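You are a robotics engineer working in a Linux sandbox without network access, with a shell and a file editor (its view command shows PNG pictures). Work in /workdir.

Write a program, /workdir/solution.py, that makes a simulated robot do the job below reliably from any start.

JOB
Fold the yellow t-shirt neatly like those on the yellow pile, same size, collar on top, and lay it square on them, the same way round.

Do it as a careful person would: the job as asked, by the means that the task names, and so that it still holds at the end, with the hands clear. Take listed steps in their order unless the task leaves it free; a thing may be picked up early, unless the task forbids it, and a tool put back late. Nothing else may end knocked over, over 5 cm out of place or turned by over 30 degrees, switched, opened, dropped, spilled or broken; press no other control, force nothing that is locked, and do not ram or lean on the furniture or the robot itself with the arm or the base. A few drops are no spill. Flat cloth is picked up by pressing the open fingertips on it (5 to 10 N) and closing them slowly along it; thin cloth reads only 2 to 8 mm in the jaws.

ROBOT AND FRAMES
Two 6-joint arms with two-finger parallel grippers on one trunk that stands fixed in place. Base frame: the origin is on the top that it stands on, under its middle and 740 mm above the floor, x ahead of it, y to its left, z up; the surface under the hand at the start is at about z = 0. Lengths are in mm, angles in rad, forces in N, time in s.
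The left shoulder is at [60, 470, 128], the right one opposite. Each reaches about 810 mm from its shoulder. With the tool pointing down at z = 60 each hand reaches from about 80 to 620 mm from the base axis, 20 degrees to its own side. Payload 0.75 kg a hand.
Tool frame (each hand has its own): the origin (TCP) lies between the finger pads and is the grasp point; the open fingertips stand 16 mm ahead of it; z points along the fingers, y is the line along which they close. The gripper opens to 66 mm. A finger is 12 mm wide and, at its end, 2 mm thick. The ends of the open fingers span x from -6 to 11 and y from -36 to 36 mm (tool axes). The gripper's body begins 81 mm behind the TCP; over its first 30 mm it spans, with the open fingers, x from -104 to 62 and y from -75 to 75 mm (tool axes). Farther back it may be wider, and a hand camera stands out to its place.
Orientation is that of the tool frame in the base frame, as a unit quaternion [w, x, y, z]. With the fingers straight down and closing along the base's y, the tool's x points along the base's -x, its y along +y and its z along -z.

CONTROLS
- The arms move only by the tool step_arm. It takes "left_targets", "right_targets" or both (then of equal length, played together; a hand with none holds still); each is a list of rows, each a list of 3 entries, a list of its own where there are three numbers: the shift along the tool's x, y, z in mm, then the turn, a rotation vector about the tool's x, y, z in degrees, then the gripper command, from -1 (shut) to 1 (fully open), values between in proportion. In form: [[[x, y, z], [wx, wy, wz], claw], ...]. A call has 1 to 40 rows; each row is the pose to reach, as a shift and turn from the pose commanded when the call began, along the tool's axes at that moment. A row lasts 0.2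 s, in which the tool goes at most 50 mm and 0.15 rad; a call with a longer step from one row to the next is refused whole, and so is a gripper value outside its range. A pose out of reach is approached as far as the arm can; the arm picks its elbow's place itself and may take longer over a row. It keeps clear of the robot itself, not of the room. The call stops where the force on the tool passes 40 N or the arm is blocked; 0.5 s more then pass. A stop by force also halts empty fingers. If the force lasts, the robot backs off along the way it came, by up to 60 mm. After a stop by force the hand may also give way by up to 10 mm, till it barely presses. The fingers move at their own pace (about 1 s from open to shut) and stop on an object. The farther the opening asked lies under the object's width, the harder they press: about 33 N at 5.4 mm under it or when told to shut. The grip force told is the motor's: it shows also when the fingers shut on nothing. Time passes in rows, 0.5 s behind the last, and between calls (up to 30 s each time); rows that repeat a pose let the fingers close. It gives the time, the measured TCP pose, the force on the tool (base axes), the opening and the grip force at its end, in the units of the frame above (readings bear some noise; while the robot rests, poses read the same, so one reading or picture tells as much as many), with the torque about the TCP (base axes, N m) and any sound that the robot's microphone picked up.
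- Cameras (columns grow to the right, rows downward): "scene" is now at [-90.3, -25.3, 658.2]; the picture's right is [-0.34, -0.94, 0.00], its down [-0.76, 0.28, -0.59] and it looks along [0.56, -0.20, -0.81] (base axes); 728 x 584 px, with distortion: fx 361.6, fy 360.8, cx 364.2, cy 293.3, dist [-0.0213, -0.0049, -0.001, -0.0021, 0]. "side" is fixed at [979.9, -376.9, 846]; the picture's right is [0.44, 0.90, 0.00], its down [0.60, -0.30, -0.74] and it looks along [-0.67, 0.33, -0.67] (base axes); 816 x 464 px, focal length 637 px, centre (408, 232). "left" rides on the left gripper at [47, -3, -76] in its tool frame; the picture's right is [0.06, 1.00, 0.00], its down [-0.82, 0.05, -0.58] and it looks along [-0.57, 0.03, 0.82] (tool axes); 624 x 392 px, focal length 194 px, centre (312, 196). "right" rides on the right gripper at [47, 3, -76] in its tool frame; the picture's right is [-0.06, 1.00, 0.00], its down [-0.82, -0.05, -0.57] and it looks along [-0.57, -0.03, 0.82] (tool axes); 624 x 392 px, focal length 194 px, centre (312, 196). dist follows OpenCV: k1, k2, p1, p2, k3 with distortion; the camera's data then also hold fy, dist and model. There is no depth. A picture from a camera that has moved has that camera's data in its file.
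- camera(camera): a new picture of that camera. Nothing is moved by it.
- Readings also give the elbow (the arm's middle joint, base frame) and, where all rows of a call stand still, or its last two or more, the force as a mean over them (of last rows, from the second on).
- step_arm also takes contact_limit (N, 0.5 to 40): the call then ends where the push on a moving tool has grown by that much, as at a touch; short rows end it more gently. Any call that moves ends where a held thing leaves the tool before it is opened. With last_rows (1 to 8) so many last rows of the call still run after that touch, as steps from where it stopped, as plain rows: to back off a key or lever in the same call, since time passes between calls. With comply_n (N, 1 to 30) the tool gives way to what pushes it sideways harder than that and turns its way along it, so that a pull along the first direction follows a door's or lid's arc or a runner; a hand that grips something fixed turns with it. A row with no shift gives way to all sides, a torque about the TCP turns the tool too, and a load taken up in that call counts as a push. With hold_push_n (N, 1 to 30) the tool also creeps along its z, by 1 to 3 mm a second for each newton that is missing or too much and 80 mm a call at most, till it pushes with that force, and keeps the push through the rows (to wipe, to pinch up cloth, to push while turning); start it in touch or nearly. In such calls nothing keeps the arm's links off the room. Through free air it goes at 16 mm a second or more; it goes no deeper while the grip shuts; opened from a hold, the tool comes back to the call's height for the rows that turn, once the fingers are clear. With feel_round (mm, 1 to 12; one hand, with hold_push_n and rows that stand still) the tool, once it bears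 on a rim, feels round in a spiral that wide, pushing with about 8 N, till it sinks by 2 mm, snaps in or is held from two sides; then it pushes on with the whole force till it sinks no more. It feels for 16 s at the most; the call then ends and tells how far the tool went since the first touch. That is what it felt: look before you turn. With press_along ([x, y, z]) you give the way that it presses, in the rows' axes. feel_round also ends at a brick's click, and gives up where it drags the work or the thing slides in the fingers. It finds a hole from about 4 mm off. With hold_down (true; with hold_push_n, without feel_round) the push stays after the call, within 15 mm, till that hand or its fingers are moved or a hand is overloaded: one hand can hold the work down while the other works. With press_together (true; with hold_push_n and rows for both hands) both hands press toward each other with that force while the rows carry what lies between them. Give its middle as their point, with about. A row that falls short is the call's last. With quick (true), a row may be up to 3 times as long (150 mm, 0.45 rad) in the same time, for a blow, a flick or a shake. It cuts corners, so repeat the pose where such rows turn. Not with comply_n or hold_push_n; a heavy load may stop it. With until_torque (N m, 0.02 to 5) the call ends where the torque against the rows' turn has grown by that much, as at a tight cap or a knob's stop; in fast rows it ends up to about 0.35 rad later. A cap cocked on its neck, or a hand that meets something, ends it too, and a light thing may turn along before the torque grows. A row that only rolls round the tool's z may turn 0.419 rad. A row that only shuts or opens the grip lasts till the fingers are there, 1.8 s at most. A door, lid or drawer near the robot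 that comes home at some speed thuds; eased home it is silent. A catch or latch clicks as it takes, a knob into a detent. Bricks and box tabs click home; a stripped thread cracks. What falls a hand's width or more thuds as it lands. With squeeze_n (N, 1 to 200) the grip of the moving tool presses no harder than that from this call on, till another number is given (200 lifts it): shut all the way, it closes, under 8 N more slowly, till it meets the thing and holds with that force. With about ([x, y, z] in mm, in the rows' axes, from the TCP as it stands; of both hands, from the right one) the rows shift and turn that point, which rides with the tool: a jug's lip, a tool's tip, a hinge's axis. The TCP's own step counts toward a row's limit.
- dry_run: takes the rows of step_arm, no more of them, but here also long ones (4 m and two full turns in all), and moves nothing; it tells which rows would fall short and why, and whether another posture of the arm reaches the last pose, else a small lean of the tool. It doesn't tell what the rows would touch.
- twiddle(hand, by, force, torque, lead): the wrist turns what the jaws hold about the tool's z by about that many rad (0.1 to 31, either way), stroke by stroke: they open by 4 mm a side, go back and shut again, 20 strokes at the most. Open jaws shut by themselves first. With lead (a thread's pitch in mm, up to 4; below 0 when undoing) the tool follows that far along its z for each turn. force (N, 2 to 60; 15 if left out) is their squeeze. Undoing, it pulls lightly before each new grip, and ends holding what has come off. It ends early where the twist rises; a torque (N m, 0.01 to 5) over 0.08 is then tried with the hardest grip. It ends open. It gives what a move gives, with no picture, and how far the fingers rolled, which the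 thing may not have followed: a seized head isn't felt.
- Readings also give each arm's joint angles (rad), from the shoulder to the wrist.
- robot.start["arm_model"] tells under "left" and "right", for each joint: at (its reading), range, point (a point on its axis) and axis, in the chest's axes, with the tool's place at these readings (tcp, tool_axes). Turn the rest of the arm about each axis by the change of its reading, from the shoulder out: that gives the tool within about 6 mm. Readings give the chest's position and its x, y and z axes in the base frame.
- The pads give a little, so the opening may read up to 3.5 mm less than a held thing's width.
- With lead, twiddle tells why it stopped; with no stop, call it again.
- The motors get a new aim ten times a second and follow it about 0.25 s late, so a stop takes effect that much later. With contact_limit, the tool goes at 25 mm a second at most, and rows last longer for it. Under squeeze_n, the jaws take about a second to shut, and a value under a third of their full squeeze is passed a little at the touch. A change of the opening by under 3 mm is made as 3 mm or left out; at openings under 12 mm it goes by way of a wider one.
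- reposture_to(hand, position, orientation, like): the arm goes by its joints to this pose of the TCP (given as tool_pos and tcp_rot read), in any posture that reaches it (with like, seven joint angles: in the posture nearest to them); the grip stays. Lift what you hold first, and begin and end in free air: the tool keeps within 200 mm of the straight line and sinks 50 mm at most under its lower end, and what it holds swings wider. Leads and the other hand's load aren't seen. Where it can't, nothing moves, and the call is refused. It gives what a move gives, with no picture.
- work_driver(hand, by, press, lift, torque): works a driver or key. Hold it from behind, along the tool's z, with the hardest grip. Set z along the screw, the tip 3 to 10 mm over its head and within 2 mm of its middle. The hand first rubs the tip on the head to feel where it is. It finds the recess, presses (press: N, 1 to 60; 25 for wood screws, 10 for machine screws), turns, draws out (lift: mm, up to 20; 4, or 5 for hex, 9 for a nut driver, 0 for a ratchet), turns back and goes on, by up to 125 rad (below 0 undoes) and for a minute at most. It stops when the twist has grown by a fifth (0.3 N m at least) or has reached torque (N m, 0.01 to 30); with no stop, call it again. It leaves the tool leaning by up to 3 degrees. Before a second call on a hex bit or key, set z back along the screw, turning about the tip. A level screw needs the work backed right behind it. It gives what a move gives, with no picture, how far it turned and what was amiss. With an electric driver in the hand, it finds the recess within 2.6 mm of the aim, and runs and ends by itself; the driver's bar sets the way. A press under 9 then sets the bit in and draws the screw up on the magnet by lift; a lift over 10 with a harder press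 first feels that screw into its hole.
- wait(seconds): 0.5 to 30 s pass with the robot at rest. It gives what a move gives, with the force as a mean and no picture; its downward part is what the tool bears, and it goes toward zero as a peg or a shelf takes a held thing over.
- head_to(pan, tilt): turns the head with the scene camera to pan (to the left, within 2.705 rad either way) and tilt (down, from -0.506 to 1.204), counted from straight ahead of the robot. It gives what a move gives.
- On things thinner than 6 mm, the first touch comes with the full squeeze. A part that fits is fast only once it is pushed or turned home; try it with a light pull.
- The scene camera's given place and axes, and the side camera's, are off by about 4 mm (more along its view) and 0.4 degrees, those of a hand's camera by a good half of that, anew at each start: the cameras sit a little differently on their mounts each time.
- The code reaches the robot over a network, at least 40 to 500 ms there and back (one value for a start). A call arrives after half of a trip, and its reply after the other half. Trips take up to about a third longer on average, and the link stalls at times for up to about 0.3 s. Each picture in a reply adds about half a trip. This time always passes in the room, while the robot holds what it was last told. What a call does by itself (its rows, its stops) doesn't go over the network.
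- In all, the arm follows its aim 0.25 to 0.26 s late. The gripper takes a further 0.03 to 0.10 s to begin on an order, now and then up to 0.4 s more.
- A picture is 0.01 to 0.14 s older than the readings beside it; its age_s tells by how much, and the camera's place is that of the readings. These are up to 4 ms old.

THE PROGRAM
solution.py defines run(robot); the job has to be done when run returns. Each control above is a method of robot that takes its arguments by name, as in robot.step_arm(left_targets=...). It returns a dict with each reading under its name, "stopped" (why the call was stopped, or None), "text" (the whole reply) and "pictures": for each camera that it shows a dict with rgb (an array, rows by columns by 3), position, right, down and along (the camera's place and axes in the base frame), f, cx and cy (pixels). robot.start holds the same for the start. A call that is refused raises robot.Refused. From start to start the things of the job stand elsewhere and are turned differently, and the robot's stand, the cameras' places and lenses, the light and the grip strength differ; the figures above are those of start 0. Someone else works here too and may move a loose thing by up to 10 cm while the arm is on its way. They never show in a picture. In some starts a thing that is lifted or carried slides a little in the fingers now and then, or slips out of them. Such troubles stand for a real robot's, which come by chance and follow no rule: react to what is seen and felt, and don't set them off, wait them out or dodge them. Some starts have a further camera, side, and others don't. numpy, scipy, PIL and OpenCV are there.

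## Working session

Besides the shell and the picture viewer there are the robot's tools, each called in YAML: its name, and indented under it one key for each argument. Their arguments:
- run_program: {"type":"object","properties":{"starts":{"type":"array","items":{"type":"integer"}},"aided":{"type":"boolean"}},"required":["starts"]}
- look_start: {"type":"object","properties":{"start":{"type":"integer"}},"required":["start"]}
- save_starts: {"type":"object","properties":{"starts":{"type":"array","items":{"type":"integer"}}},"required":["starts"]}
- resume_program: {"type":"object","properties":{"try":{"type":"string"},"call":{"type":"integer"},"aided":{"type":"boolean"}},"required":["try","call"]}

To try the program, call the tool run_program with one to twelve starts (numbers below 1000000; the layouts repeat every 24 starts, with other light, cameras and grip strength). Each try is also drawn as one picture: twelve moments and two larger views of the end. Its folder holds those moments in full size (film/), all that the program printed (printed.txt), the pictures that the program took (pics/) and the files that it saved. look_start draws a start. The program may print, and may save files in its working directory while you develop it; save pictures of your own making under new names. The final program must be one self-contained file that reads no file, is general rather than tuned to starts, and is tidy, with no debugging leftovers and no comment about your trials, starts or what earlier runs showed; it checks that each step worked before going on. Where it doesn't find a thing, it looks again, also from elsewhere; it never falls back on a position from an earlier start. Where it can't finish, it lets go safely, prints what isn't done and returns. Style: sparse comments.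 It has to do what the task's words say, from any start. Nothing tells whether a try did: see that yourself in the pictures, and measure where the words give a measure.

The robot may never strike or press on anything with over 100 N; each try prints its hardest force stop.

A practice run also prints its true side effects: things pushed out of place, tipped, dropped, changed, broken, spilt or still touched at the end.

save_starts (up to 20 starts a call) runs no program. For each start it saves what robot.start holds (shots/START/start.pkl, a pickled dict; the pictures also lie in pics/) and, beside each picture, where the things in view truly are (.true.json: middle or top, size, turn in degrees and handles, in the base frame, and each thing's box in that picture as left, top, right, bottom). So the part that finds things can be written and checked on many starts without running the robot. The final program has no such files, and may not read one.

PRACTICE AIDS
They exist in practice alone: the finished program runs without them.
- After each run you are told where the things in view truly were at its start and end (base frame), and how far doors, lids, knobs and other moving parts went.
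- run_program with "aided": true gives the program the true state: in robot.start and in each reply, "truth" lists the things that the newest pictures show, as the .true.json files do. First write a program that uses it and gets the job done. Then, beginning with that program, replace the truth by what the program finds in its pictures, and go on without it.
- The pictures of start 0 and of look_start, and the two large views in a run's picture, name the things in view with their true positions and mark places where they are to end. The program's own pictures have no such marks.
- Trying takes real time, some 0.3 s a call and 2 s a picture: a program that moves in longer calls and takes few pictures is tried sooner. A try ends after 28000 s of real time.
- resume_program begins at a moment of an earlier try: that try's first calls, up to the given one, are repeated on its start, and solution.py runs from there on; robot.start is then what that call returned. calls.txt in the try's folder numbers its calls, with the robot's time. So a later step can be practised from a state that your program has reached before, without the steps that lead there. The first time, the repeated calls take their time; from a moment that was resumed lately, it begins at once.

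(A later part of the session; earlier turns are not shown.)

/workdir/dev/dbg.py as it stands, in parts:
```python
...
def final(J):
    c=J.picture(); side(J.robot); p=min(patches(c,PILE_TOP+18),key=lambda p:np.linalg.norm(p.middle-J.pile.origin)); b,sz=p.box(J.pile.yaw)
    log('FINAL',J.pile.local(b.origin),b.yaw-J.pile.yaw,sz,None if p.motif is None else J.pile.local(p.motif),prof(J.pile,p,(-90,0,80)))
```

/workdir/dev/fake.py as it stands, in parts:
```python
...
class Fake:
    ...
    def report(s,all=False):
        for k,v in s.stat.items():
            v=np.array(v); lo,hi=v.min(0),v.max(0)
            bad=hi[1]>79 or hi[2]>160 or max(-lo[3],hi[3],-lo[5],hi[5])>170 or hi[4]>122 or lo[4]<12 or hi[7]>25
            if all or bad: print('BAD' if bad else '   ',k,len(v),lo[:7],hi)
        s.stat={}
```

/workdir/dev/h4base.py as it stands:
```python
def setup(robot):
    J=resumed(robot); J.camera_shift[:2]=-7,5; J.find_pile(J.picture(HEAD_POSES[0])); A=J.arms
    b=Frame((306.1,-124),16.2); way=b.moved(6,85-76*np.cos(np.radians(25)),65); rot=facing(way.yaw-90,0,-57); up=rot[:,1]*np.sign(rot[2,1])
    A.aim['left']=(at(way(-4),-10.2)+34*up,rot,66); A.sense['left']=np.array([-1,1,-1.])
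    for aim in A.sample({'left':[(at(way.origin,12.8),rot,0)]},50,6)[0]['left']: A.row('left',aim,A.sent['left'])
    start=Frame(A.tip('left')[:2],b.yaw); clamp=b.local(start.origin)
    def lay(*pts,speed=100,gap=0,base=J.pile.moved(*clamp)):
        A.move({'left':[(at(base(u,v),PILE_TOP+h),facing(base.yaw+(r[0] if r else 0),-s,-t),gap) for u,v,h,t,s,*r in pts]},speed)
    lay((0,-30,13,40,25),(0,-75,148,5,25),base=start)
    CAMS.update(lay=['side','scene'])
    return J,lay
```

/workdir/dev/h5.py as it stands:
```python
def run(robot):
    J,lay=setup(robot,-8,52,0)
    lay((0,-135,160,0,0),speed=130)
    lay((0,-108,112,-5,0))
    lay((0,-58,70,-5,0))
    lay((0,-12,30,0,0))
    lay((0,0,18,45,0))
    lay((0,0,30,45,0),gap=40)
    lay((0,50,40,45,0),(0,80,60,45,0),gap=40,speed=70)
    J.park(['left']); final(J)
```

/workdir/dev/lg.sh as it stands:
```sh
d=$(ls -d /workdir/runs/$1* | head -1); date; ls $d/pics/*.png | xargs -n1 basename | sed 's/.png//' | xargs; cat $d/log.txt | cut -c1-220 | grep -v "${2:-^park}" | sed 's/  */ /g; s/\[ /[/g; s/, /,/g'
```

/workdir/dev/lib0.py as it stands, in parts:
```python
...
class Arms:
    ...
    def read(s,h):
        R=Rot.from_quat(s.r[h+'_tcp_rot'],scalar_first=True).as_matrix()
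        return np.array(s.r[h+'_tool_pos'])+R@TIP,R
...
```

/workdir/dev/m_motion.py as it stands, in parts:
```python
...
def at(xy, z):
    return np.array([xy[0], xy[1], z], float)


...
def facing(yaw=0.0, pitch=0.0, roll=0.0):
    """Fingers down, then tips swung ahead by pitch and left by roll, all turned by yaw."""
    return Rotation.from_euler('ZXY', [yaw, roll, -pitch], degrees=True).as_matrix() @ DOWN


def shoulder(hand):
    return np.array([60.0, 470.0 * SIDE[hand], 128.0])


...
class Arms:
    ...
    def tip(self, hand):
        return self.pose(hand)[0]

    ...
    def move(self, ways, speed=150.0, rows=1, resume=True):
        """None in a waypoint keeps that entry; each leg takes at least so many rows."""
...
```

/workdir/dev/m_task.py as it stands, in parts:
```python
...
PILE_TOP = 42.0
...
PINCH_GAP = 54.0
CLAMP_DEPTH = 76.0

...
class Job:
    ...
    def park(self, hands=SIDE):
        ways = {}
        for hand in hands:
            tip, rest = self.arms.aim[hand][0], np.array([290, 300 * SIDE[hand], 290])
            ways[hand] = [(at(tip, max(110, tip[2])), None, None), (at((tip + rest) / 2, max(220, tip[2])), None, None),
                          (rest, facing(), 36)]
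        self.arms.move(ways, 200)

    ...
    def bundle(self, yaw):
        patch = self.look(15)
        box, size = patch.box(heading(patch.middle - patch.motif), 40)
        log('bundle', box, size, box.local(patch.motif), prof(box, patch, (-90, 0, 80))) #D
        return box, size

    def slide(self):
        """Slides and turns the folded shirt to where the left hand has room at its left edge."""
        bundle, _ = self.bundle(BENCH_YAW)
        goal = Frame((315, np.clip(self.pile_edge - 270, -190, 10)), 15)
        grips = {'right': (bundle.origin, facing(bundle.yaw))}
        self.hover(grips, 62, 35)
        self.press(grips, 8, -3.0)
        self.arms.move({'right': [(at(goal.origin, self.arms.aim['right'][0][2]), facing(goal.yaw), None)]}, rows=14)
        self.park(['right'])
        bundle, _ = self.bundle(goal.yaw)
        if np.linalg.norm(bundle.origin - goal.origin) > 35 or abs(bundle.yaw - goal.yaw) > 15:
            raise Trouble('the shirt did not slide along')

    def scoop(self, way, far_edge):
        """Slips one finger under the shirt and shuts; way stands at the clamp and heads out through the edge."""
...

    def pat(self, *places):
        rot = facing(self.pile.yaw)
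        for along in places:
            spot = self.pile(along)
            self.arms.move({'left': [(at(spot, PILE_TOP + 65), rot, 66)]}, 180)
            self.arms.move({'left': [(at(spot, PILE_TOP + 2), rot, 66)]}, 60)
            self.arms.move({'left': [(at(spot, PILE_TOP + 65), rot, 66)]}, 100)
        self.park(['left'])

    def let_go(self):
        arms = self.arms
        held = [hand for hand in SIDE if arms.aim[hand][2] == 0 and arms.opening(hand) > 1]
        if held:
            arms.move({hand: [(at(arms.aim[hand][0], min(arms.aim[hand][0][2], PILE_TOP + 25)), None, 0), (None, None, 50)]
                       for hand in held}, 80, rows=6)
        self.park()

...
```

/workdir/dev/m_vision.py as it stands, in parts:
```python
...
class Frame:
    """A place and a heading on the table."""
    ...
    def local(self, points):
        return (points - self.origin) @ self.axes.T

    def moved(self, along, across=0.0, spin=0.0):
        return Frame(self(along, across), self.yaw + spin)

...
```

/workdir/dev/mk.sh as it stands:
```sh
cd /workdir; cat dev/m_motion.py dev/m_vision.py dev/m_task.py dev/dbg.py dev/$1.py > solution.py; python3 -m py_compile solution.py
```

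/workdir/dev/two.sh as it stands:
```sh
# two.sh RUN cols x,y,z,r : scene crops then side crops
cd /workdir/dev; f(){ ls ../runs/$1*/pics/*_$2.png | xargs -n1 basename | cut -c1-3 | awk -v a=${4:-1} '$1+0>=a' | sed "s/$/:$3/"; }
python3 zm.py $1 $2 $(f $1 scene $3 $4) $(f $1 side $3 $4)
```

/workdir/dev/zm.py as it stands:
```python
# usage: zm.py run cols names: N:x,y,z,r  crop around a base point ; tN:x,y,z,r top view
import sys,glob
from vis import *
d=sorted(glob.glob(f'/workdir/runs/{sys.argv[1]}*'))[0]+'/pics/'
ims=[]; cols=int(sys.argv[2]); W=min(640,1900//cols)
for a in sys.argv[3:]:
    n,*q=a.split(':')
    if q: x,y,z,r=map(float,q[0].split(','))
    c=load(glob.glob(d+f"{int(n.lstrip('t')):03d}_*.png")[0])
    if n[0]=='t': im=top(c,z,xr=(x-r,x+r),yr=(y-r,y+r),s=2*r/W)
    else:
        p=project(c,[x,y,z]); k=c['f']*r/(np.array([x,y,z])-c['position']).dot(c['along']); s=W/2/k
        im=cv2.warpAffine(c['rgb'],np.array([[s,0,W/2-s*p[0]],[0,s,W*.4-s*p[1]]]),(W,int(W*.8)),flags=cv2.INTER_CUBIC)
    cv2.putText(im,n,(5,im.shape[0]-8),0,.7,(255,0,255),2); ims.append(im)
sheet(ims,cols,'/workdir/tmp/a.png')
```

resume_program:
  try: "020_start4"
  call: 81
  aided: true

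```text
start 4: the program crashed; ended at 130 s after 5 calls; force stops 0; side effects: tee is still touched; picture: runs/025_start4/film.png
truly, at the start (base frame, mm): yellow t-shirt middle [409.0, -70.0, 2.0], its own corners (two of the hem, then the upper outer ends) [[181.0, 100.0, 2.0], [175.0, -232.0, 2.0], [519.0, -324.0, 3.0], [528.0, 180.0, 3.0]], the middle of its top edge [612.0, -74.0, 2.0], 100% lying open; folded yellow t-shirt middle [283.0, 255.0, 31.0], turned -99.0 degrees; folded yellow t-shirt middle [291.0, 241.0, 10.0], turned -102.0 degrees; wooden chest middle [324.0, -455.0, 39.0], turned -90.0 degrees; wooden foot middle [239.0, -510.0, 17.0], turned -90.0 degrees
truly, at the end (base frame, mm): yellow t-shirt middle [300.0, -127.0, 16.0], its own corners (two of the hem, then the upper outer ends) [[388.0, -100.0, 1.0], [396.0, -112.0, 1.0], [319.0, -78.0, 18.0], [323.0, -173.0, 1.0]], the middle of its top edge [407.0, -92.0, 13.0], 25% lying open; wooden chest middle [324.0, -455.0, 39.0], turned -90.0 degrees; folded yellow t-shirt middle [291.0, 241.0, 10.0], turned -102.0 degrees; folded yellow t-shirt middle [283.0, 255.0, 31.0], turned -99.0 degrees; wooden foot middle [239.0, -510.0, 17.0], turned -90.0 degrees; wooden pelvis middle [325.0, -560.0, 27.0], turned -90.0 degrees; wooden foot middle [239.0, -570.0, 17.0], turned -90.0 degrees
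Traceback (most recent call last):
  File "solution.py", line 658, in run
    J,lay=setup(robot,-8,52,0)
          ~~~~~^^^^^^^^^^^^^^^
  File "solution.py", line 654, in setup
    lay((0,-30,13,40,skew),(0,-85,160,5,skew),base=start)
    ~~~^^^^^^^^^^^^^^^^^^^^^^^^^^^^^^^^^^^^^^^^^^^^^^^^^^
  File "solution.py", line 653, in lay
    A.move({'left':[(at(base(u,v),PILE_TOP+h),facing(base.yaw+(r[0] if r else 0),-s,-t),gap) for u,v,h,t,s,*r in pts]},speed)
    ~~~~~~^^^^^^^^^^^^^^^^^^^^^^^^^^^^^^^^^^^^^^^^^^^^^^^^^^^^^^^^^^^^^^^^^^^^^^^^^^^^^^^^^^^^^^^^^^^^^^^^^^^^^^^^^^^^^^^^^^^
  File "solution.py", line 148, in move
    raise Trouble(f'a move ended early ({why})')
<run_path>.Trouble: a move ended early (left hand out of reach, approached as far as the arm can)
```

```bash
cd /workdir/dev; bash lg.sh 025 | cut -c1-190; bash two.sh 025 4 280,245,80,160 100
```

```text
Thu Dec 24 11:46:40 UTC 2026

setup t118.9 w123 | l [275 -45 25] e[-1 4 6] F[-3 11 7] op 65.8 0 
 T [[393,-109,1],[398,-116,2],[322,-83,9],[325,-177,1],[412,-99,15]] 37.0
setup t122.1 w149 | l [295 -116 19] e[1 1 12] F[-2 9 7] op 65.8 0 
setup t123.9 w166 | l [289 -95 13] e[-2 3 3] F[6 -17 -1] op 7.5 13 
 T [[389,-104,1],[397,-116,2],[319,-79,16],[325,-177,1],[408,-96,14]] 44.0
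clamp [-9.1 36.8]
lay t129.8 w217 | l [311 -173 202] e[-23 79 -182] F[3 0 -6] op 7.2 12 
 ["left hand out of reach,approached as far as the arm can: row 1 (row 1: the arm can't take that pose from this posture; short by 7.0 mm and 0.035 rad)"]
 T [[388,-100,1],[396,-112,1],[319,-78,18],[323,-173,1],[407,-92,13]] 52.0
WHY left hand out of reach,approached as far as the arm can
TROUBLE a move ended early (left hand out of reach,approached as far as the arm can)ls: cannot access '/workdir/runs/025_start4/pics/*.png': No such file or directory
basename: missing operand
Try 'basename --help' for more information.
ls: cannot access '../runs/025*/pics/*_scene.png': No such file or directory
basename: missing operand
Try 'basename --help' for more information.
ls: cannot access '../runs/025*/pics/*_side.png': No such file or directory
basename: missing operand
Try 'basename --help' for more information.
Traceback (most recent call last):
  File "/workdir/dev/zm.py", line 15, in <module>
    sheet(ims,cols,'/workdir/tmp/a.png')
    ~~~~~^^^^^^^^^^^^^^^^^^^^^^^^^^^^^^^
  File "/workdir/dev/vis.py", line 29, in sheet
    H=max(i.shape[0] for i in ims); W=max(i.shape[1] for i in ims); rows=-(-len(ims)//cols)
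ValueError: max() iterable argument is empty
```

View /workdir/tmp/a.png

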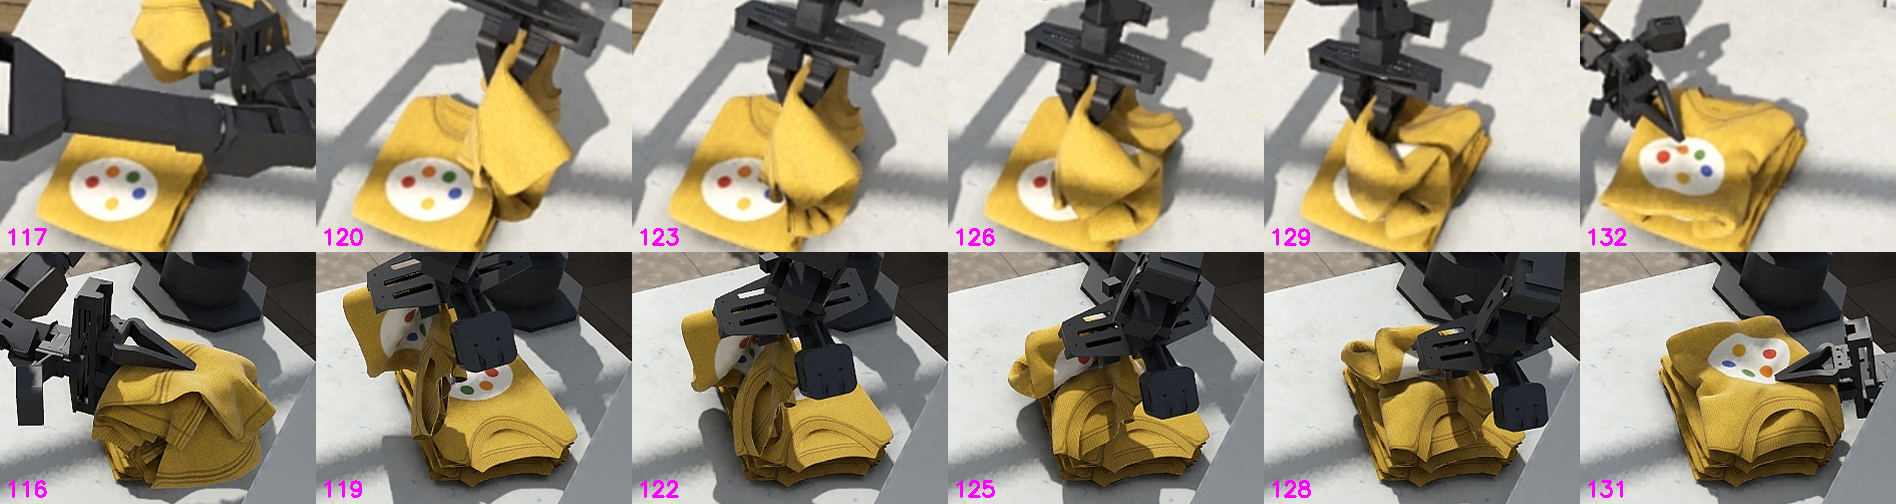

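```bash
cd /workdir/dev; python3 - <<'E'
s=open('m_task.py').read()
s=s.replace("-190, 10)), 15)","-190, 10)), -12)").replace("CLAMP_DEPTH = 76.0","CLAMP_DEPTH = 52.0")
open('m_task.py','w').write(s)
E
cat > h6base.py <<'E'
def setup(robot,u,skew):
    J=resumed(robot); J.camera_shift[:2]=-7,5; A=arms=J.arms; J.pile=Frame((280,264),-8.5)
    J.park(); J.slide(); b,sz=J.bundle(0)
    J.scoop(b.moved(u,sz[1]/2-CLAMP_DEPTH*np.cos(np.radians(skew)),90-skew),b.moved(0,-sz[1]/2))
    start=Frame(A.tip('left')[:2],b.yaw); clamp=b.local(start.origin); log('clamp',clamp,A.aim,A.sent,A.sense)
    import pickle; pickle.dump((A.aim,A.sent,A.sense,b.origin,b.yaw),open('state.pkl','wb'))
    def lay(*pts,speed=100,gap=0,base=J.pile.moved(*clamp)):
        A.move({'left':[(at(base(u,v),PILE_TOP+h),facing(base.yaw+(r[0] if r else 0),-s,-t),gap) for u,v,h,t,s,*r in pts]},speed)
    lay((0,-30,13,40,skew),(0,-85,160,5,skew),base=start)
    CAMS.update(lay=['side','scene'])
    return J,lay
E
sed -i 's/setup(robot,-8,52,0)/setup(robot,-8,0)/' h5.py
cat > k2.py <<'E'
exec(open('fake.py').read())
log=prof=final=lambda *a:0; CAMS={}; cloth_moved=lambda *a:False
for yaw in 16,-12:
  def resumed(R):
    J=Job(R); J.park(); J.bundle=lambda y:(Frame((310,-126),yaw),[210,172]); J.slide=lambda:0; return J
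  exec(open('h6base.py').read()+open('h5.py').read())
  R=Fake(4); run(R); print(yaw); R.report(1)
E
python3 k2.py; rm -f state.pkl
```

```text
16
    ('park', 'left') 21 [-52. -11.  58. -44.  79. -52. 293.] [ 13.  29. 122.   0. 104.  39. 529.   9.   0.]
    ('park', 'right') 33 [ 27.  -6.  63.  -0.  50. -91. 370.] [ 50.  21. 105.  32. 104.  50. 517.   8.   0.]
BAD ('scoop', 'left') 38 [ -66.   -2.   80. -157.    9.  -53.  376.] [-39.  52. 103.  -4.  97.  74. 463.  37.   0.]
    ('scoop', 'right') 22 [ 35.  -3.  80.   1.  44. -96. 359.] [ 38.  26. 107.  35. 100.  31. 463.   9.   0.]
BAD ('lay', 'left') 52 [ -69.   -1.   39. -125.    8.  -84.  252.] [ 13.  54. 131.   4.  88.  40. 571.  79.   0.]
-12
    ('park', 'left') 21 [-52. -11.  58. -44.  79. -52. 296.] [ 13.  29. 122.   0. 104.  39. 529.   9.   0.]
    ('park', 'right') 29 [ 33. -10.  63.  -0.  32. -57. 315.] [ 50.  18. 117.  27. 104.  50. 517.   9.   0.]
    ('scoop', 'left') 38 [-55.   0.  70. -88.  38. -37. 442.] [-38.  58.  86.  -4.  98.  33. 496.   9.   0.]
    ('scoop', 'right') 18 [ 38.  -5.  82.   0.  26. -65. 303.] [ 43.  18. 120.  34.  99.  31. 459.  10.   0.]
    ('lay', 'left') 52 [-69.  -1.  39. -74.  38. -57. 256.] [ 13.  56. 130.   4.  88.  40. 571.  15.   0.]
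```

```bash
cd /workdir/dev; cat h6base.py h5.py > h4x.py; bash mk.sh h4x
```

```text
(no output)
```

resume_program:
  try: "017_start4"
  call: 68
  aided: true

```text
start 4: the program ran to its end; ended at 148 s after 44 calls; force stops 0; side effects: none; picture: runs/026_start4/film.png
truly, at the start (base frame, mm): yellow t-shirt middle [409.0, -70.0, 2.0], its own corners (two of the hem, then the upper outer ends) [[181.0, 100.0, 2.0], [175.0, -232.0, 2.0], [519.0, -324.0, 3.0], [528.0, 180.0, 3.0]], the middle of its top edge [612.0, -74.0, 2.0], 100% lying open; folded yellow t-shirt middle [283.0, 255.0, 31.0], turned -99.0 degrees; folded yellow t-shirt middle [291.0, 241.0, 10.0], turned -102.0 degrees; wooden chest middle [324.0, -455.0, 39.0], turned -90.0 degrees; wooden foot middle [239.0, -510.0, 17.0], turned -90.0 degrees
truly, at the end (base frame, mm): yellow t-shirt middle [270.0, 269.0, 59.0], its own corners (two of the hem, then the upper outer ends) [[322.0, 289.0, 47.0], [359.0, 226.0, 43.0], [312.0, 300.0, 70.0], [271.0, 226.0, 43.0]], the middle of its top edge [371.0, 245.0, 45.0], 24% lying open; folded yellow t-shirt middle [283.0, 255.0, 31.0], turned -99.0 degrees; folded yellow t-shirt middle [291.0, 241.0, 10.0], turned -102.0 degrees; wooden chest middle [324.0, -455.0, 39.0], turned -90.0 degrees; wooden foot middle [239.0, -510.0, 17.0], turned -90.0 degrees; wooden pelvis middle [325.0, -560.0, 27.0], turned -90.0 degrees; wooden foot middle [239.0, -570.0, 17.0], turned -90.0 degrees
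```

```bash
cd /workdir/dev; bash lg.sh 026 | cut -c1-190; rm ../tmp/a.png; bash two.sh 026 5 280,245,80,160 105
```

```text
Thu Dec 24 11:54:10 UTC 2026
089_scene 091_scene 096_scene 097_scene 101_scene 112_side 113_scene 115_side 116_scene 118_side 119_scene 121_side 122_scene 124_side 125_scene 127_side 128_scene 130_side 131_scene 133_sce
 T [[295,54,1],[311,52,1],[233,11,9],[310,-44,1],[301,71,15]] 38.0
pile <[280.2 265.5] -6.0> <[268.5 257.7] -7.0> [207.3 181.3] 154.0
bundle <[261.8 -20.8] 67.9> [210.5 173.5] [-34.5 -3.7] ([(-90,-89,82),(0,-85,87),(80,-90,88)],'u',[(-70,-101,101),(0,-106,104),(70,-107,111)])
hover t99.9 w13 | r [262 -21 35] e[-4 0 -1] F[2 3 6] op 62.6 0 
press t102.0 w37 | r [262 -21 -3] e[-4 3 11] F[2 7 22] op 61.5 0 
 T [[297,54,2],[309,52,2],[234,13,5],[311,-44,1],[301,71,20]] 40.0
slide t105.3 w68 | r [315 -116 -3] e[-1 9 13] F[7 16 12] op 61.2 0 
 T [[388,-130,2],[389,-135,2],[337,-77,7],[298,-163,1],[406,-129,23]] 37.0
 T [[387,-138,1],[388,-146,2],[336,-84,9],[295,-169,1],[408,-138,16]] 35.0
pile <[279.9 263.4] -9.0> <[269.2 254.6] -10.0> [206.3 186.1] 144.0
bundle <[300.3 -112.3] -11.3> [208.5 167.2] [-26.8 0.3] ([(-90,-84,80),(0,-84,85),(80,-85,84)],'u',[(-70,-99,104),(0,-101,106),(70,-107,107)])
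pile <[279.9 263. ] -9.5> <[269.3 255.1] -10.5> [206.2 186.4] 144.0
bundle <[300.3 -112.8] -9.8> [208.2 167.6] [-26.8 1.6] ([(-90,-82,83),(0,-84,85),(80,-87,82)],'u',[(-70,-101,102),(0,-101,106),(70,-106,108)])
scoop t112.0 w86 | l [307 -25 39] e[-1 5 8] F[3 -1 4] op 65.8 0 
hover t115.3 w90 | r [291 -166 35] e[-4 0 -2] F[0 2 6] op 60.3 0 
press t116.9 w104 | r [291 -166 2] e[0 5 9] F[0 -4 21] op 60.3 0 
 T [[389,-137,1],[392,-145,2],[337,-82,9],[298,-166,1],[411,-136,15]] 35.0
scoop t118.0 w117 | l [307 -25 17] e[-1 4 12] F[1 3 9] op 65.5 0 
table -0.17853116432826255
scoop t119.2 w128 | l [306 -35 20] e[0 3 8] F[-8 11 4] op 65.8 0 
scoop t121.6 w151 | l [294 -102 18] e[2 4 10] F[-7 15 7] op 65.8 0 
scoop t123.9 w177 | l [298 -80 13] e[-1 4 4] F[8 -17 -4] op 7.0 19 
 T [[388,-129,1],[391,-143,2],[336,-77,19],[298,-165,1],[408,-130,14]] 47.0
clamp [-8. 37.2] {'left': (array([297.9,-80.1,12.8]),array([[-1. ,0.1,-0.1],
 [0.2,0.5,-0.8],
 [0. ,-0.8,-0.5]]),np.float64(0.0)),'right': (array([290.,-300.,290.]),array([[-1.,-0.,0.],
 [-0.,1.,0.],
 [-0.,0.,-1.]]),np.float64(36.0))} {'left': (array([300.1,-79.7,26.1]),array([[-1. ,0.1,-0.1],
 [0.2,0.5,-0.8],
 [-0. ,-0.8,-0.5]])),'right': (array([292.2,-299.6,290.8]),array([[-1.,0.,0.],
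 [0.,1.,0.],
 [-0.,0.,-1.]]))} {'left': array([1.,-1.,1.]),'right': array([-1.,1.,-1.])}
lay t131.3 w245 | l [284 -159 202] e[-2 3 3] F[6 -14 -1] op 7.0 19 
 T [[312,-120,132],[368,-132,137],[310,-147,212],[312,-168,106],[350,-130,147]] 248.0
lay t134.5 w271 | l [256 168 202] e[-3 2 3] F[8 -14 3] op 6.7 19 
 T [[289,226,151],[335,190,126],[284,169,206],[266,185,102],[322,194,144]] 257.0
lay t135.8 w284 | l [260 194 154] e[-2 4 5] F[6 -10 4] op 6.7 19 
 T [[301,247,104],[349,198,79],[290,195,160],[272,214,56],[334,205,96]] 211.0
lay t137.3 w300 | l [269 244 112] e[-2 4 3] F[8 -10 1] op 6.7 19 
 T [[317,283,54],[351,209,48],[298,244,115],[271,225,43],[344,220,55]] 167.0
lay t138.9 w317 | l [276 289 72] e[-2 5 1] F[10 -10 0] op 6.7 19 
 T [[322,290,46],[358,225,43],[306,291,76],[271,226,43],[367,238,44]] 125.0
lay t141.0 w339 | l [278 301 60] e[-3 2 4] F[2 -2 5] op 6.7 19 
 T [[322,289,47],[359,226,43],[313,300,68],[271,226,43],[371,246,45]] 103.0
lay t142.4 w354 | l [278 301 72] e[-5 4 -1] F[1 0 -11] op 39.7 0 
lay t144.6 w368 | l [291 380 102] e[-3 1 3] F[1 -2 -10] op 39.7 0 
FINAL [-16.3 -0.3] -5.0 [199.3 218. ] [-32.3 25.7] ([(-90,-104,112),(0,-112,112),(80,-94,76)],'u',[(-70,-121,84),(0,-120,79),(70,-107,80)])
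```

View /workdir/tmp/a.png

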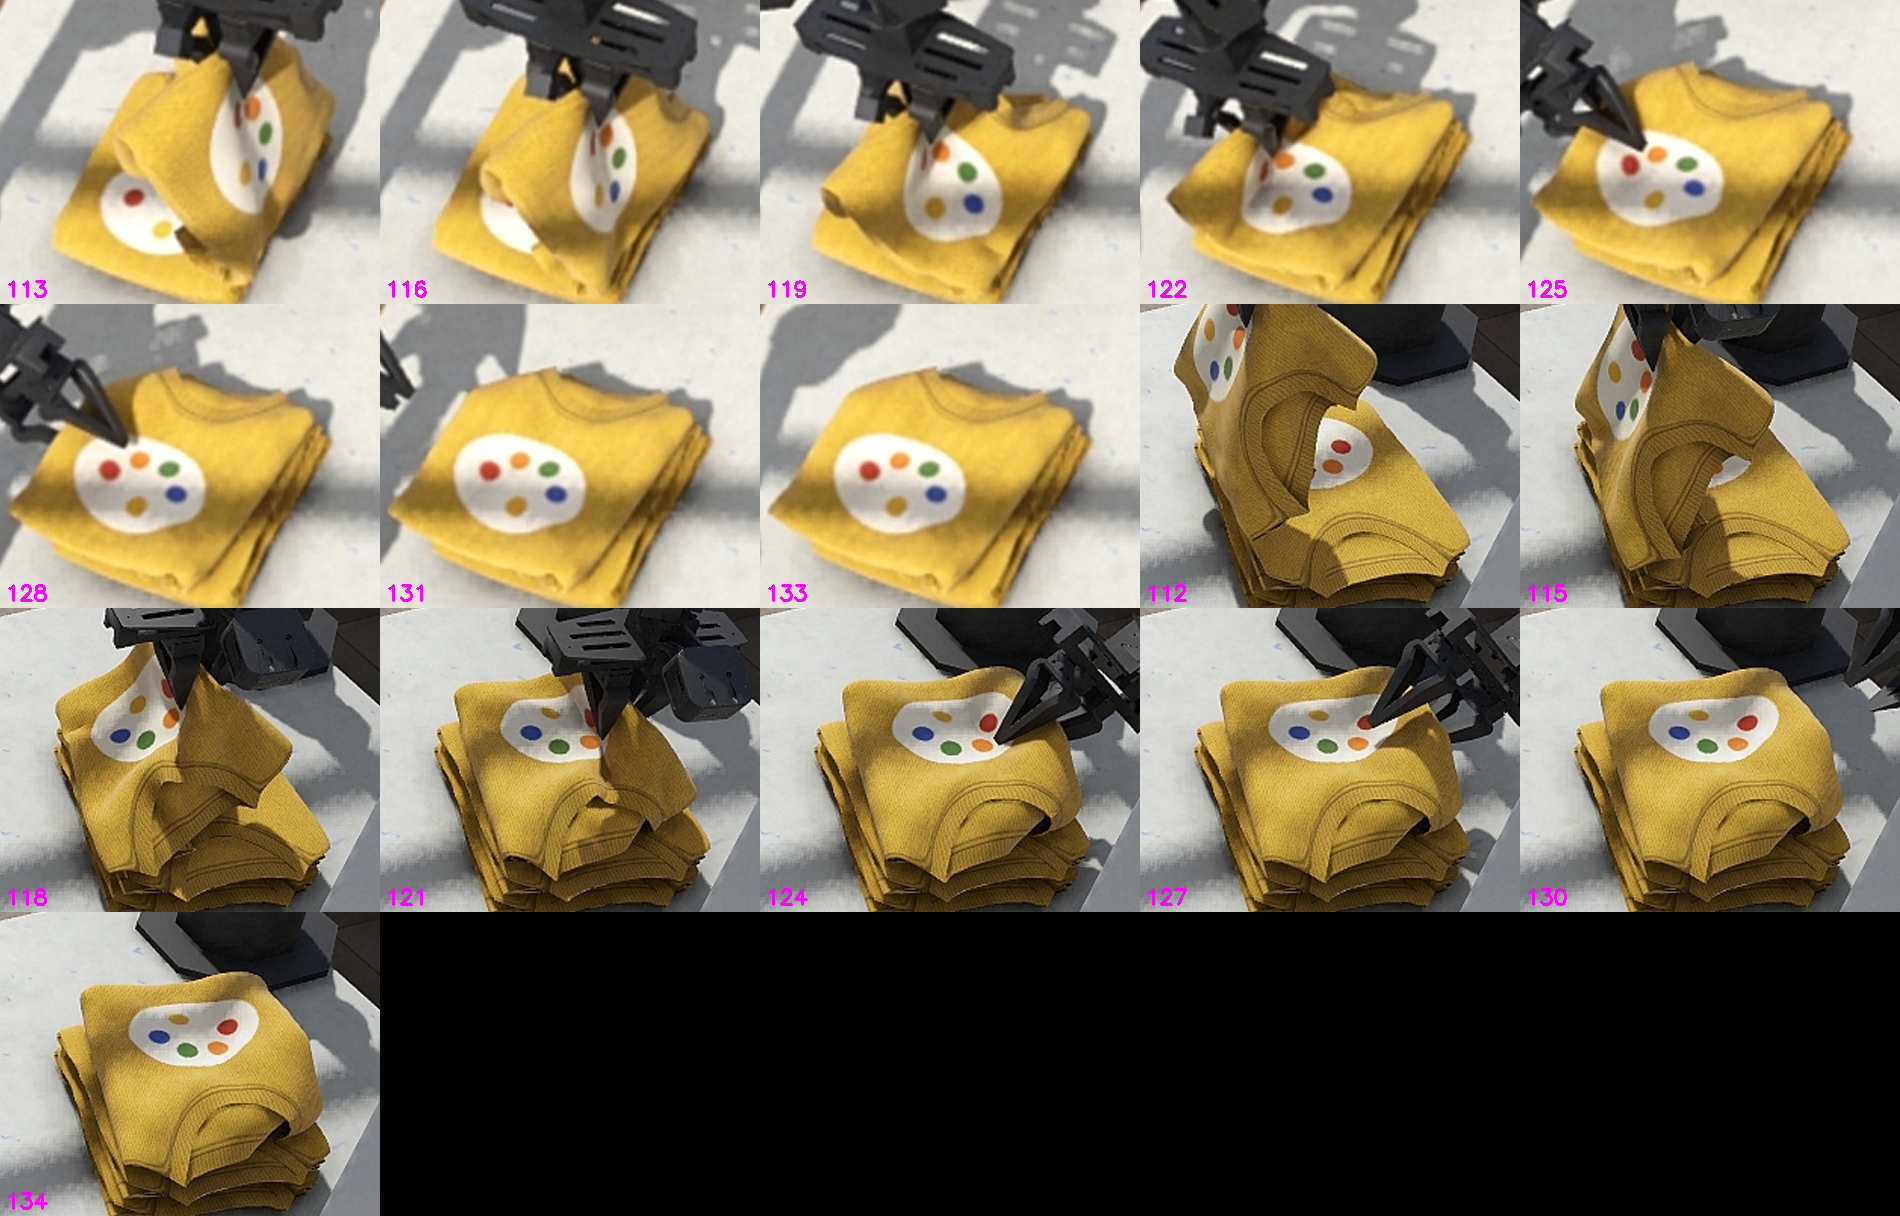

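```bash
cd /workdir/dev
python3 - <<'E'
s=open('m_task.py').read()
s=s.replace("-190, 10)), -12)","-190, 10)), 15)").replace("CLAMP_DEPTH = 52.0","CLAMP_DEPTH = 76.0")
a=s.index("    def pat(self"); b=s.index("    def let_go")
s=s[:a]+'''    def tug(self, across=0.0, pull=32.0):
        """Takes the cross fold, which droops and lands short, and draws it out to the pile's edge."""
        def lower_finger(spot, height, gap):
            return at(spot, PILE_TOP + height) + gap / 2 * up, rot, gap

        arms = self.arms
        grip = self.pile.moved(-58, across)
        for swing in (0, 15, -15, 30, -30, 45, -45, 60):
            way = grip.moved(0, 0, 180 + swing)
            if all(np.linalg.norm(way(out) - shoulder('left')[:2]) > 185 for out in (160, 200, 250)):
                break
        rot = facing(way.yaw + (90 if swing >= 0 else -90), 0, 55 if swing >= 0 else -55)
        up = rot[:, 1] * np.sign(rot[2, 1])
        log('swing', swing) #D
        arms.move({'left': [lower_finger(way(65), 110, 66), lower_finger(way(65), -2, 66)]}, 150)
        arms.move({'left': [lower_finger(way(0), 1, 66)]}, 50)
        arms.move({'left': [lower_finger(way(0), 12, 0)]}, rows=6)
        arms.move({'left': [lower_finger(grip(-pull / 2), 22, 0), lower_finger(grip(-pull), 14, 0)]}, 40)
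        way = Frame(grip(-pull), way.yaw)
        arms.move({'left': [lower_finger(way(0), 6, 40)]}, rows=4)
        arms.move({'left': [lower_finger(way(55), 6, 50), lower_finger(way(60), 70, 50)]}, 70)
        self.park(['left'])

'''+s[b:]
open('m_task.py','w').write(s)
E
cat > k3.py <<'E'
exec(open('fake.py').read())
log=print
PILES=[(350,330,3),(249,242,14),(215,247,23),(213,255,-8),(283,255,-9),(222,267,26),(248,255,-19),(244,300,-11),(331,404,26),(344,579,2),(374,592,4),(326,432,8)]
for x,y,a in PILES:
    R=Fake(1); J=Job(R); J.park(); R.report(); J.pile=Frame((x,y),a); J.tug(); R.report(1)
print([ (np.degrees(j['range']).round()) for j in R.start['arm_model']['left']['joints']] if 'joints' in R.start['arm_model']['left'] else R.start['arm_model']['left'])
E
python3 k3.py
```

```text
swing 15
    ('tug', 'left') 49 [-93. -12.  80.   5.  60. -54. 206.] [-40.   9. 140.  70. 102. -26. 463.   7.   0.]
    ('park', 'left') 17 [-93. -14.  77.  -0.  84. -41. 252.] [-36.  -1. 131.  53. 104. -20. 475.   7.   0.]
swing 0
    ('tug', 'left') 49 [-111.   -5.   81.    5.   74.  -55.  287.] [-42.  23. 124.  54. 102. -36. 462.   6.   0.]
    ('park', 'left') 18 [-111.   -7.   77.   -0.   94.  -47.  334.] [-36.  13. 113.  51. 104. -26. 475.   6.   0.]
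swing 0
    ('tug', 'left') 48 [-111.   -4.   81.    5.   82.  -58.  315.] [-43.  29. 117.  45. 105. -37. 462.   7.   0.]
    ('park', 'left') 17 [-111.   -4.   77.    0.  101.  -51.  363.] [-36.  21. 106.  47. 104. -32. 475.   6.   0.]
swing 0
    ('tug', 'left') 52 [-133.  -16.   81.    4.   68.  -59.  203.] [-41.   9. 141.  60. 102. -32. 460.   6.   0.]
    ('park', 'left') 21 [-133.  -25.   77.    0.   90.  -48.  260.] [-36.  -1. 129.  54. 104. -15. 475.   9.   0.]
swing 15
    ('tug', 'left') 50 [-111.  -10.   81.    4.   65.  -56.  226.] [-41.  11. 136.  64. 102. -31. 462.   6.   0.]
    ('park', 'left') 18 [-111.  -16.   77.   -0.   88.  -44.  275.] [-36.  -1. 126.  54. 104. -18. 475.   9.   0.]
swing 0
    ('tug', 'left') 48 [-109.   -5.   81.    5.   82.  -59.  305.] [-43.  28. 120.  44. 105. -37. 462.   7.   0.]
    ('park', 'left') 17 [-109.   -4.   77.    0.  101.  -53.  363.] [-36.  19. 106.  46. 104. -33. 475.   6.   0.]
swing 15
    ('tug', 'left') 51 [-125.  -16.   81.    4.   65.  -58.  192.] [-41.   6. 143.  65. 102. -30. 460.   6.   0.]
    ('park', 'left') 20 [-125.  -25.   77.   -0.   89.  -46.  246.] [-36.  -1. 132.  54. 104. -14. 475.   8.   0.]
swing 30
    ('tug', 'left') 49 [-117.  -11.   81.    5.   75.  -64.  219.] [-41.  12. 138.  50. 102. -35. 460.   6.   0.]
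    ('park', 'left') 18 [-117.  -12.   77.    0.   98.  -56.  286.] [-36.   1. 124.  49. 104. -28. 475.   7.   0.]
swing 15
    ('tug', 'left') 47 [-85.  -7.  80.   5.  70. -59. 227.] [-40.  12. 136.  58. 103. -32. 463.   5.   0.]
    ('park', 'left') 15 [-85.  -4.  77.  -0.  93. -49. 285.] [-36.   1. 124.  47. 104. -31. 475.   6.   0.]
swing -30
    ('tug', 'left') 48 [-31. -32.  86. -65.  64. -36. 197.] [ 91.   8. 142.  -2.  98.  57. 445.  15.   0.]
    ('park', 'left') 18 [-37. -49.  77. -55.  73. -41. 216.] [ 91.  -1. 138.   0. 104.  45. 475.  14.   0.]
swing -30
    ('tug', 'left') 48 [-30. -29.  85. -70.  60. -36. 208.] [ 84.  11. 140.  -2.  98.  53. 445.  13.   0.]
    ('park', 'left') 18 [-37. -47.  77. -55.  71. -41. 219.] [ 84.  -1. 138.   0. 104.  40. 475.  14.   0.]
swing 45
    ('tug', 'left') 46 [-80.  -8.  81.   5.  73. -63. 205.] [-40.  10. 140.  54. 103. -34. 461.   5.   0.]
    ('park', 'left') 14 [-80.  -3.  77.   0.  96. -53. 268.] [-36.  -1. 128.  44. 107. -34. 475.   7.   0.]
{'at': [0.92084, 0.36984, 0.0, 1.13342, 0.0, 1.65161, 0.91822], 'range': [[-3.05433, 3.05433], [-1.81514, 1.22173], [0.0, 0.0], [0.03491, 3.10669], [-3.05433, 3.05433], [-1.8326, 2.19911], [-3.05433, 3.05433]], 'point': [[60.0, 470.0, -48.0], [60.0, 470.0, 0.0], [60.0, 470.0, 0.0], [159.2, 339.5, 258.2], [280.0, 180.6, 271.7], [340.4, 101.2, 278.5], [339.5, 102.3, 173.7]], 'axis': [[0.0, 0.0, -1.0], [0.7961, 0.6052, 0.0], [0.0, 0.0, 0.0], [0.7961, 0.6052, 0.0], [-0.6038, 0.7943, -0.0675], [0.7961, 0.6052, 0.0001], [0.008, -0.0106, 0.9999]], 'slides': [False, False, False, False, False, False, False], 'tcp': [338.8, 103.3, 78.7], 'tool_axes': [[-1.0, 0.0017, 0.0072], [0.0017, 0.9999, 0.0106], [-0.0072, 0.0106, -0.9999]]}
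```

```bash
cd /workdir/dev; cat > h4.py <<'E'
def run(robot):
    J,lay=setup(robot); CAMS.clear()
    lay((0,-125,148,0,25),speed=130)
    lay((0,-108,100,-5,25),(0,-60,65,-5,25),(0,-12,30,0,25),(0,0,16,65,25))
    lay((0,0,28,62,25),gap=44)
    lay((60,25,28,60,25),(135,65,28,58,25),(150,110,28,50,25),(150,110,100,25,25),gap=44,speed=70)
    final(J); CAMS.update(tug=['side','scene'])
    J.tug(); final(J)
E
cat h4base.py h4.py > h4x.py; bash mk.sh h4x
```

```text
(no output)
```

resume_program:
  try: "020_start4"
  call: 86
  aided: true

```text
start 4: the program ran to its end; ended at 168 s after 30 calls; force stops 0; side effects: none; picture: runs/027_start4/film.png
truly, at the start (base frame, mm): yellow t-shirt middle [409.0, -70.0, 2.0], its own corners (two of the hem, then the upper outer ends) [[181.0, 100.0, 2.0], [175.0, -232.0, 2.0], [519.0, -324.0, 3.0], [528.0, 180.0, 3.0]], the middle of its top edge [612.0, -74.0, 2.0], 100% lying open; folded yellow t-shirt middle [283.0, 255.0, 31.0], turned -99.0 degrees; folded yellow t-shirt middle [291.0, 241.0, 10.0], turned -102.0 degrees; wooden chest middle [324.0, -455.0, 39.0], turned -90.0 degrees; wooden foot middle [239.0, -510.0, 17.0], turned -90.0 degrees
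truly, at the end (base frame, mm): yellow t-shirt middle [259.0, 262.0, 57.0], its own corners (two of the hem, then the upper outer ends) [[343.0, 269.0, 43.0], [348.0, 233.0, 43.0], [287.0, 303.0, 58.0], [257.0, 219.0, 46.0]], the middle of its top edge [366.0, 255.0, 50.0], 25% lying open; folded yellow t-shirt middle [290.0, 255.0, 31.0], turned -100.0 degrees; folded yellow t-shirt middle [294.0, 241.0, 10.0], turned -102.0 degrees; wooden chest middle [324.0, -455.0, 39.0], turned -90.0 degrees; wooden foot middle [239.0, -510.0, 17.0], turned -90.0 degrees; wooden pelvis middle [325.0, -560.0, 27.0], turned -90.0 degrees; wooden foot middle [239.0, -570.0, 17.0], turned -90.0 degrees
```

```bash
cd /workdir/dev; bash lg.sh 027 | cut -c1-190; rm ../tmp/a.png; bash two.sh 027 4 270,255,70,160 113
```

```text
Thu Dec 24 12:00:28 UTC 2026
112_scene 119_scene 120_side 122_side 123_scene 125_side 126_scene 128_side 129_scene 131_side 132_scene 134_side 135_scene 137_side 138_scene 140_scene 141_side
pile <[280.1 264.4] -7.5> <[269.5 254.9] -8.5> [207.6 186.1] 144.0
lay t133.8 w85 | l [330 -174 190] e[0 4 3] F[12 -18 -1] op 8.1 18 
 T [[335,-134,136],[358,-129,121],[337,-152,205],[340,-188,107],[358,-108,142]] 237.0
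lay t137.1 w113 | l [275 160 190] e[-1 4 3] F[12 -13 2] op 8.1 18 
 T [[328,199,157],[342,190,135],[287,160,208],[268,177,105],[365,161,165]] 254.0
lay t141.5 w154 | l [291 284 58] e[0 3 4] F[2 -1 4] op 8.1 19 
 T [[356,270,43],[357,232,43],[311,297,69],[266,218,45],[383,251,48]] 93.0
lay t142.8 w165 | l [291 284 70] e[-2 4 0] F[10 0 -7] op 44.1 0 
 T [[356,270,43],[357,232,43],[311,296,70],[266,218,45],[384,248,44]] 99.0
lay t147.8 w186 | l [455 373 142] e[-5 4 2] F[-1 1 -7] op 44.1 0 
 T [[359,264,43],[358,232,43],[313,296,68],[266,218,45],[387,243,43]] 95.0
FINAL [-10.3 -6.8] -2.0 [216.7 205. ] [-16.8 19. ] ([(-90,-102,73),(0,-114,103),(80,-93,89)],'u',[(-70,-123,101),(0,-120,94),(70,-107,104)])
swing 15
tug t152.7 w193 | l [177 266 67] e[-2 2 7] F[-3 -2 6] op 63.5 0 
tug t154.8 w202 | l [241 274 70] e[-2 6 5] F[-3 -12 -6] op 63.5 0 
 T [[366,261,43],[364,230,43],[321,295,67],[273,218,45],[394,241,43]] 95.0
tug t156.8 w220 | l [223 272 54] e[-1 3 5] F[3 -2 4] op 4.6 32 
 T [[366,261,43],[364,230,43],[313,298,61],[272,217,45],[391,245,45]] 97.0
tug t158.8 w239 | l [191 276 56] e[-1 3 4] F[2 0 5] op 4.6 32 
 T [[343,269,43],[348,233,43],[285,303,59],[257,219,46],[365,255,50]] 99.0
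tug t160.3 w254 | l [202 278 64] e[-1 4 2] F[-4 -11 -6] op 40.3 0 
tug t162.8 w265 | l [146 270 132] e[-2 0 0] F[1 -1 -10] op 51.0 0 
FINAL [-15.9 -7.1] -2.5 [206. 203.4] [-46.3 11.6] ([(-90,-102,81),(0,-114,105),(80,-99,69)],'u',[(-70,-128,91),(0,-119,89),(70,-107,82)])
```

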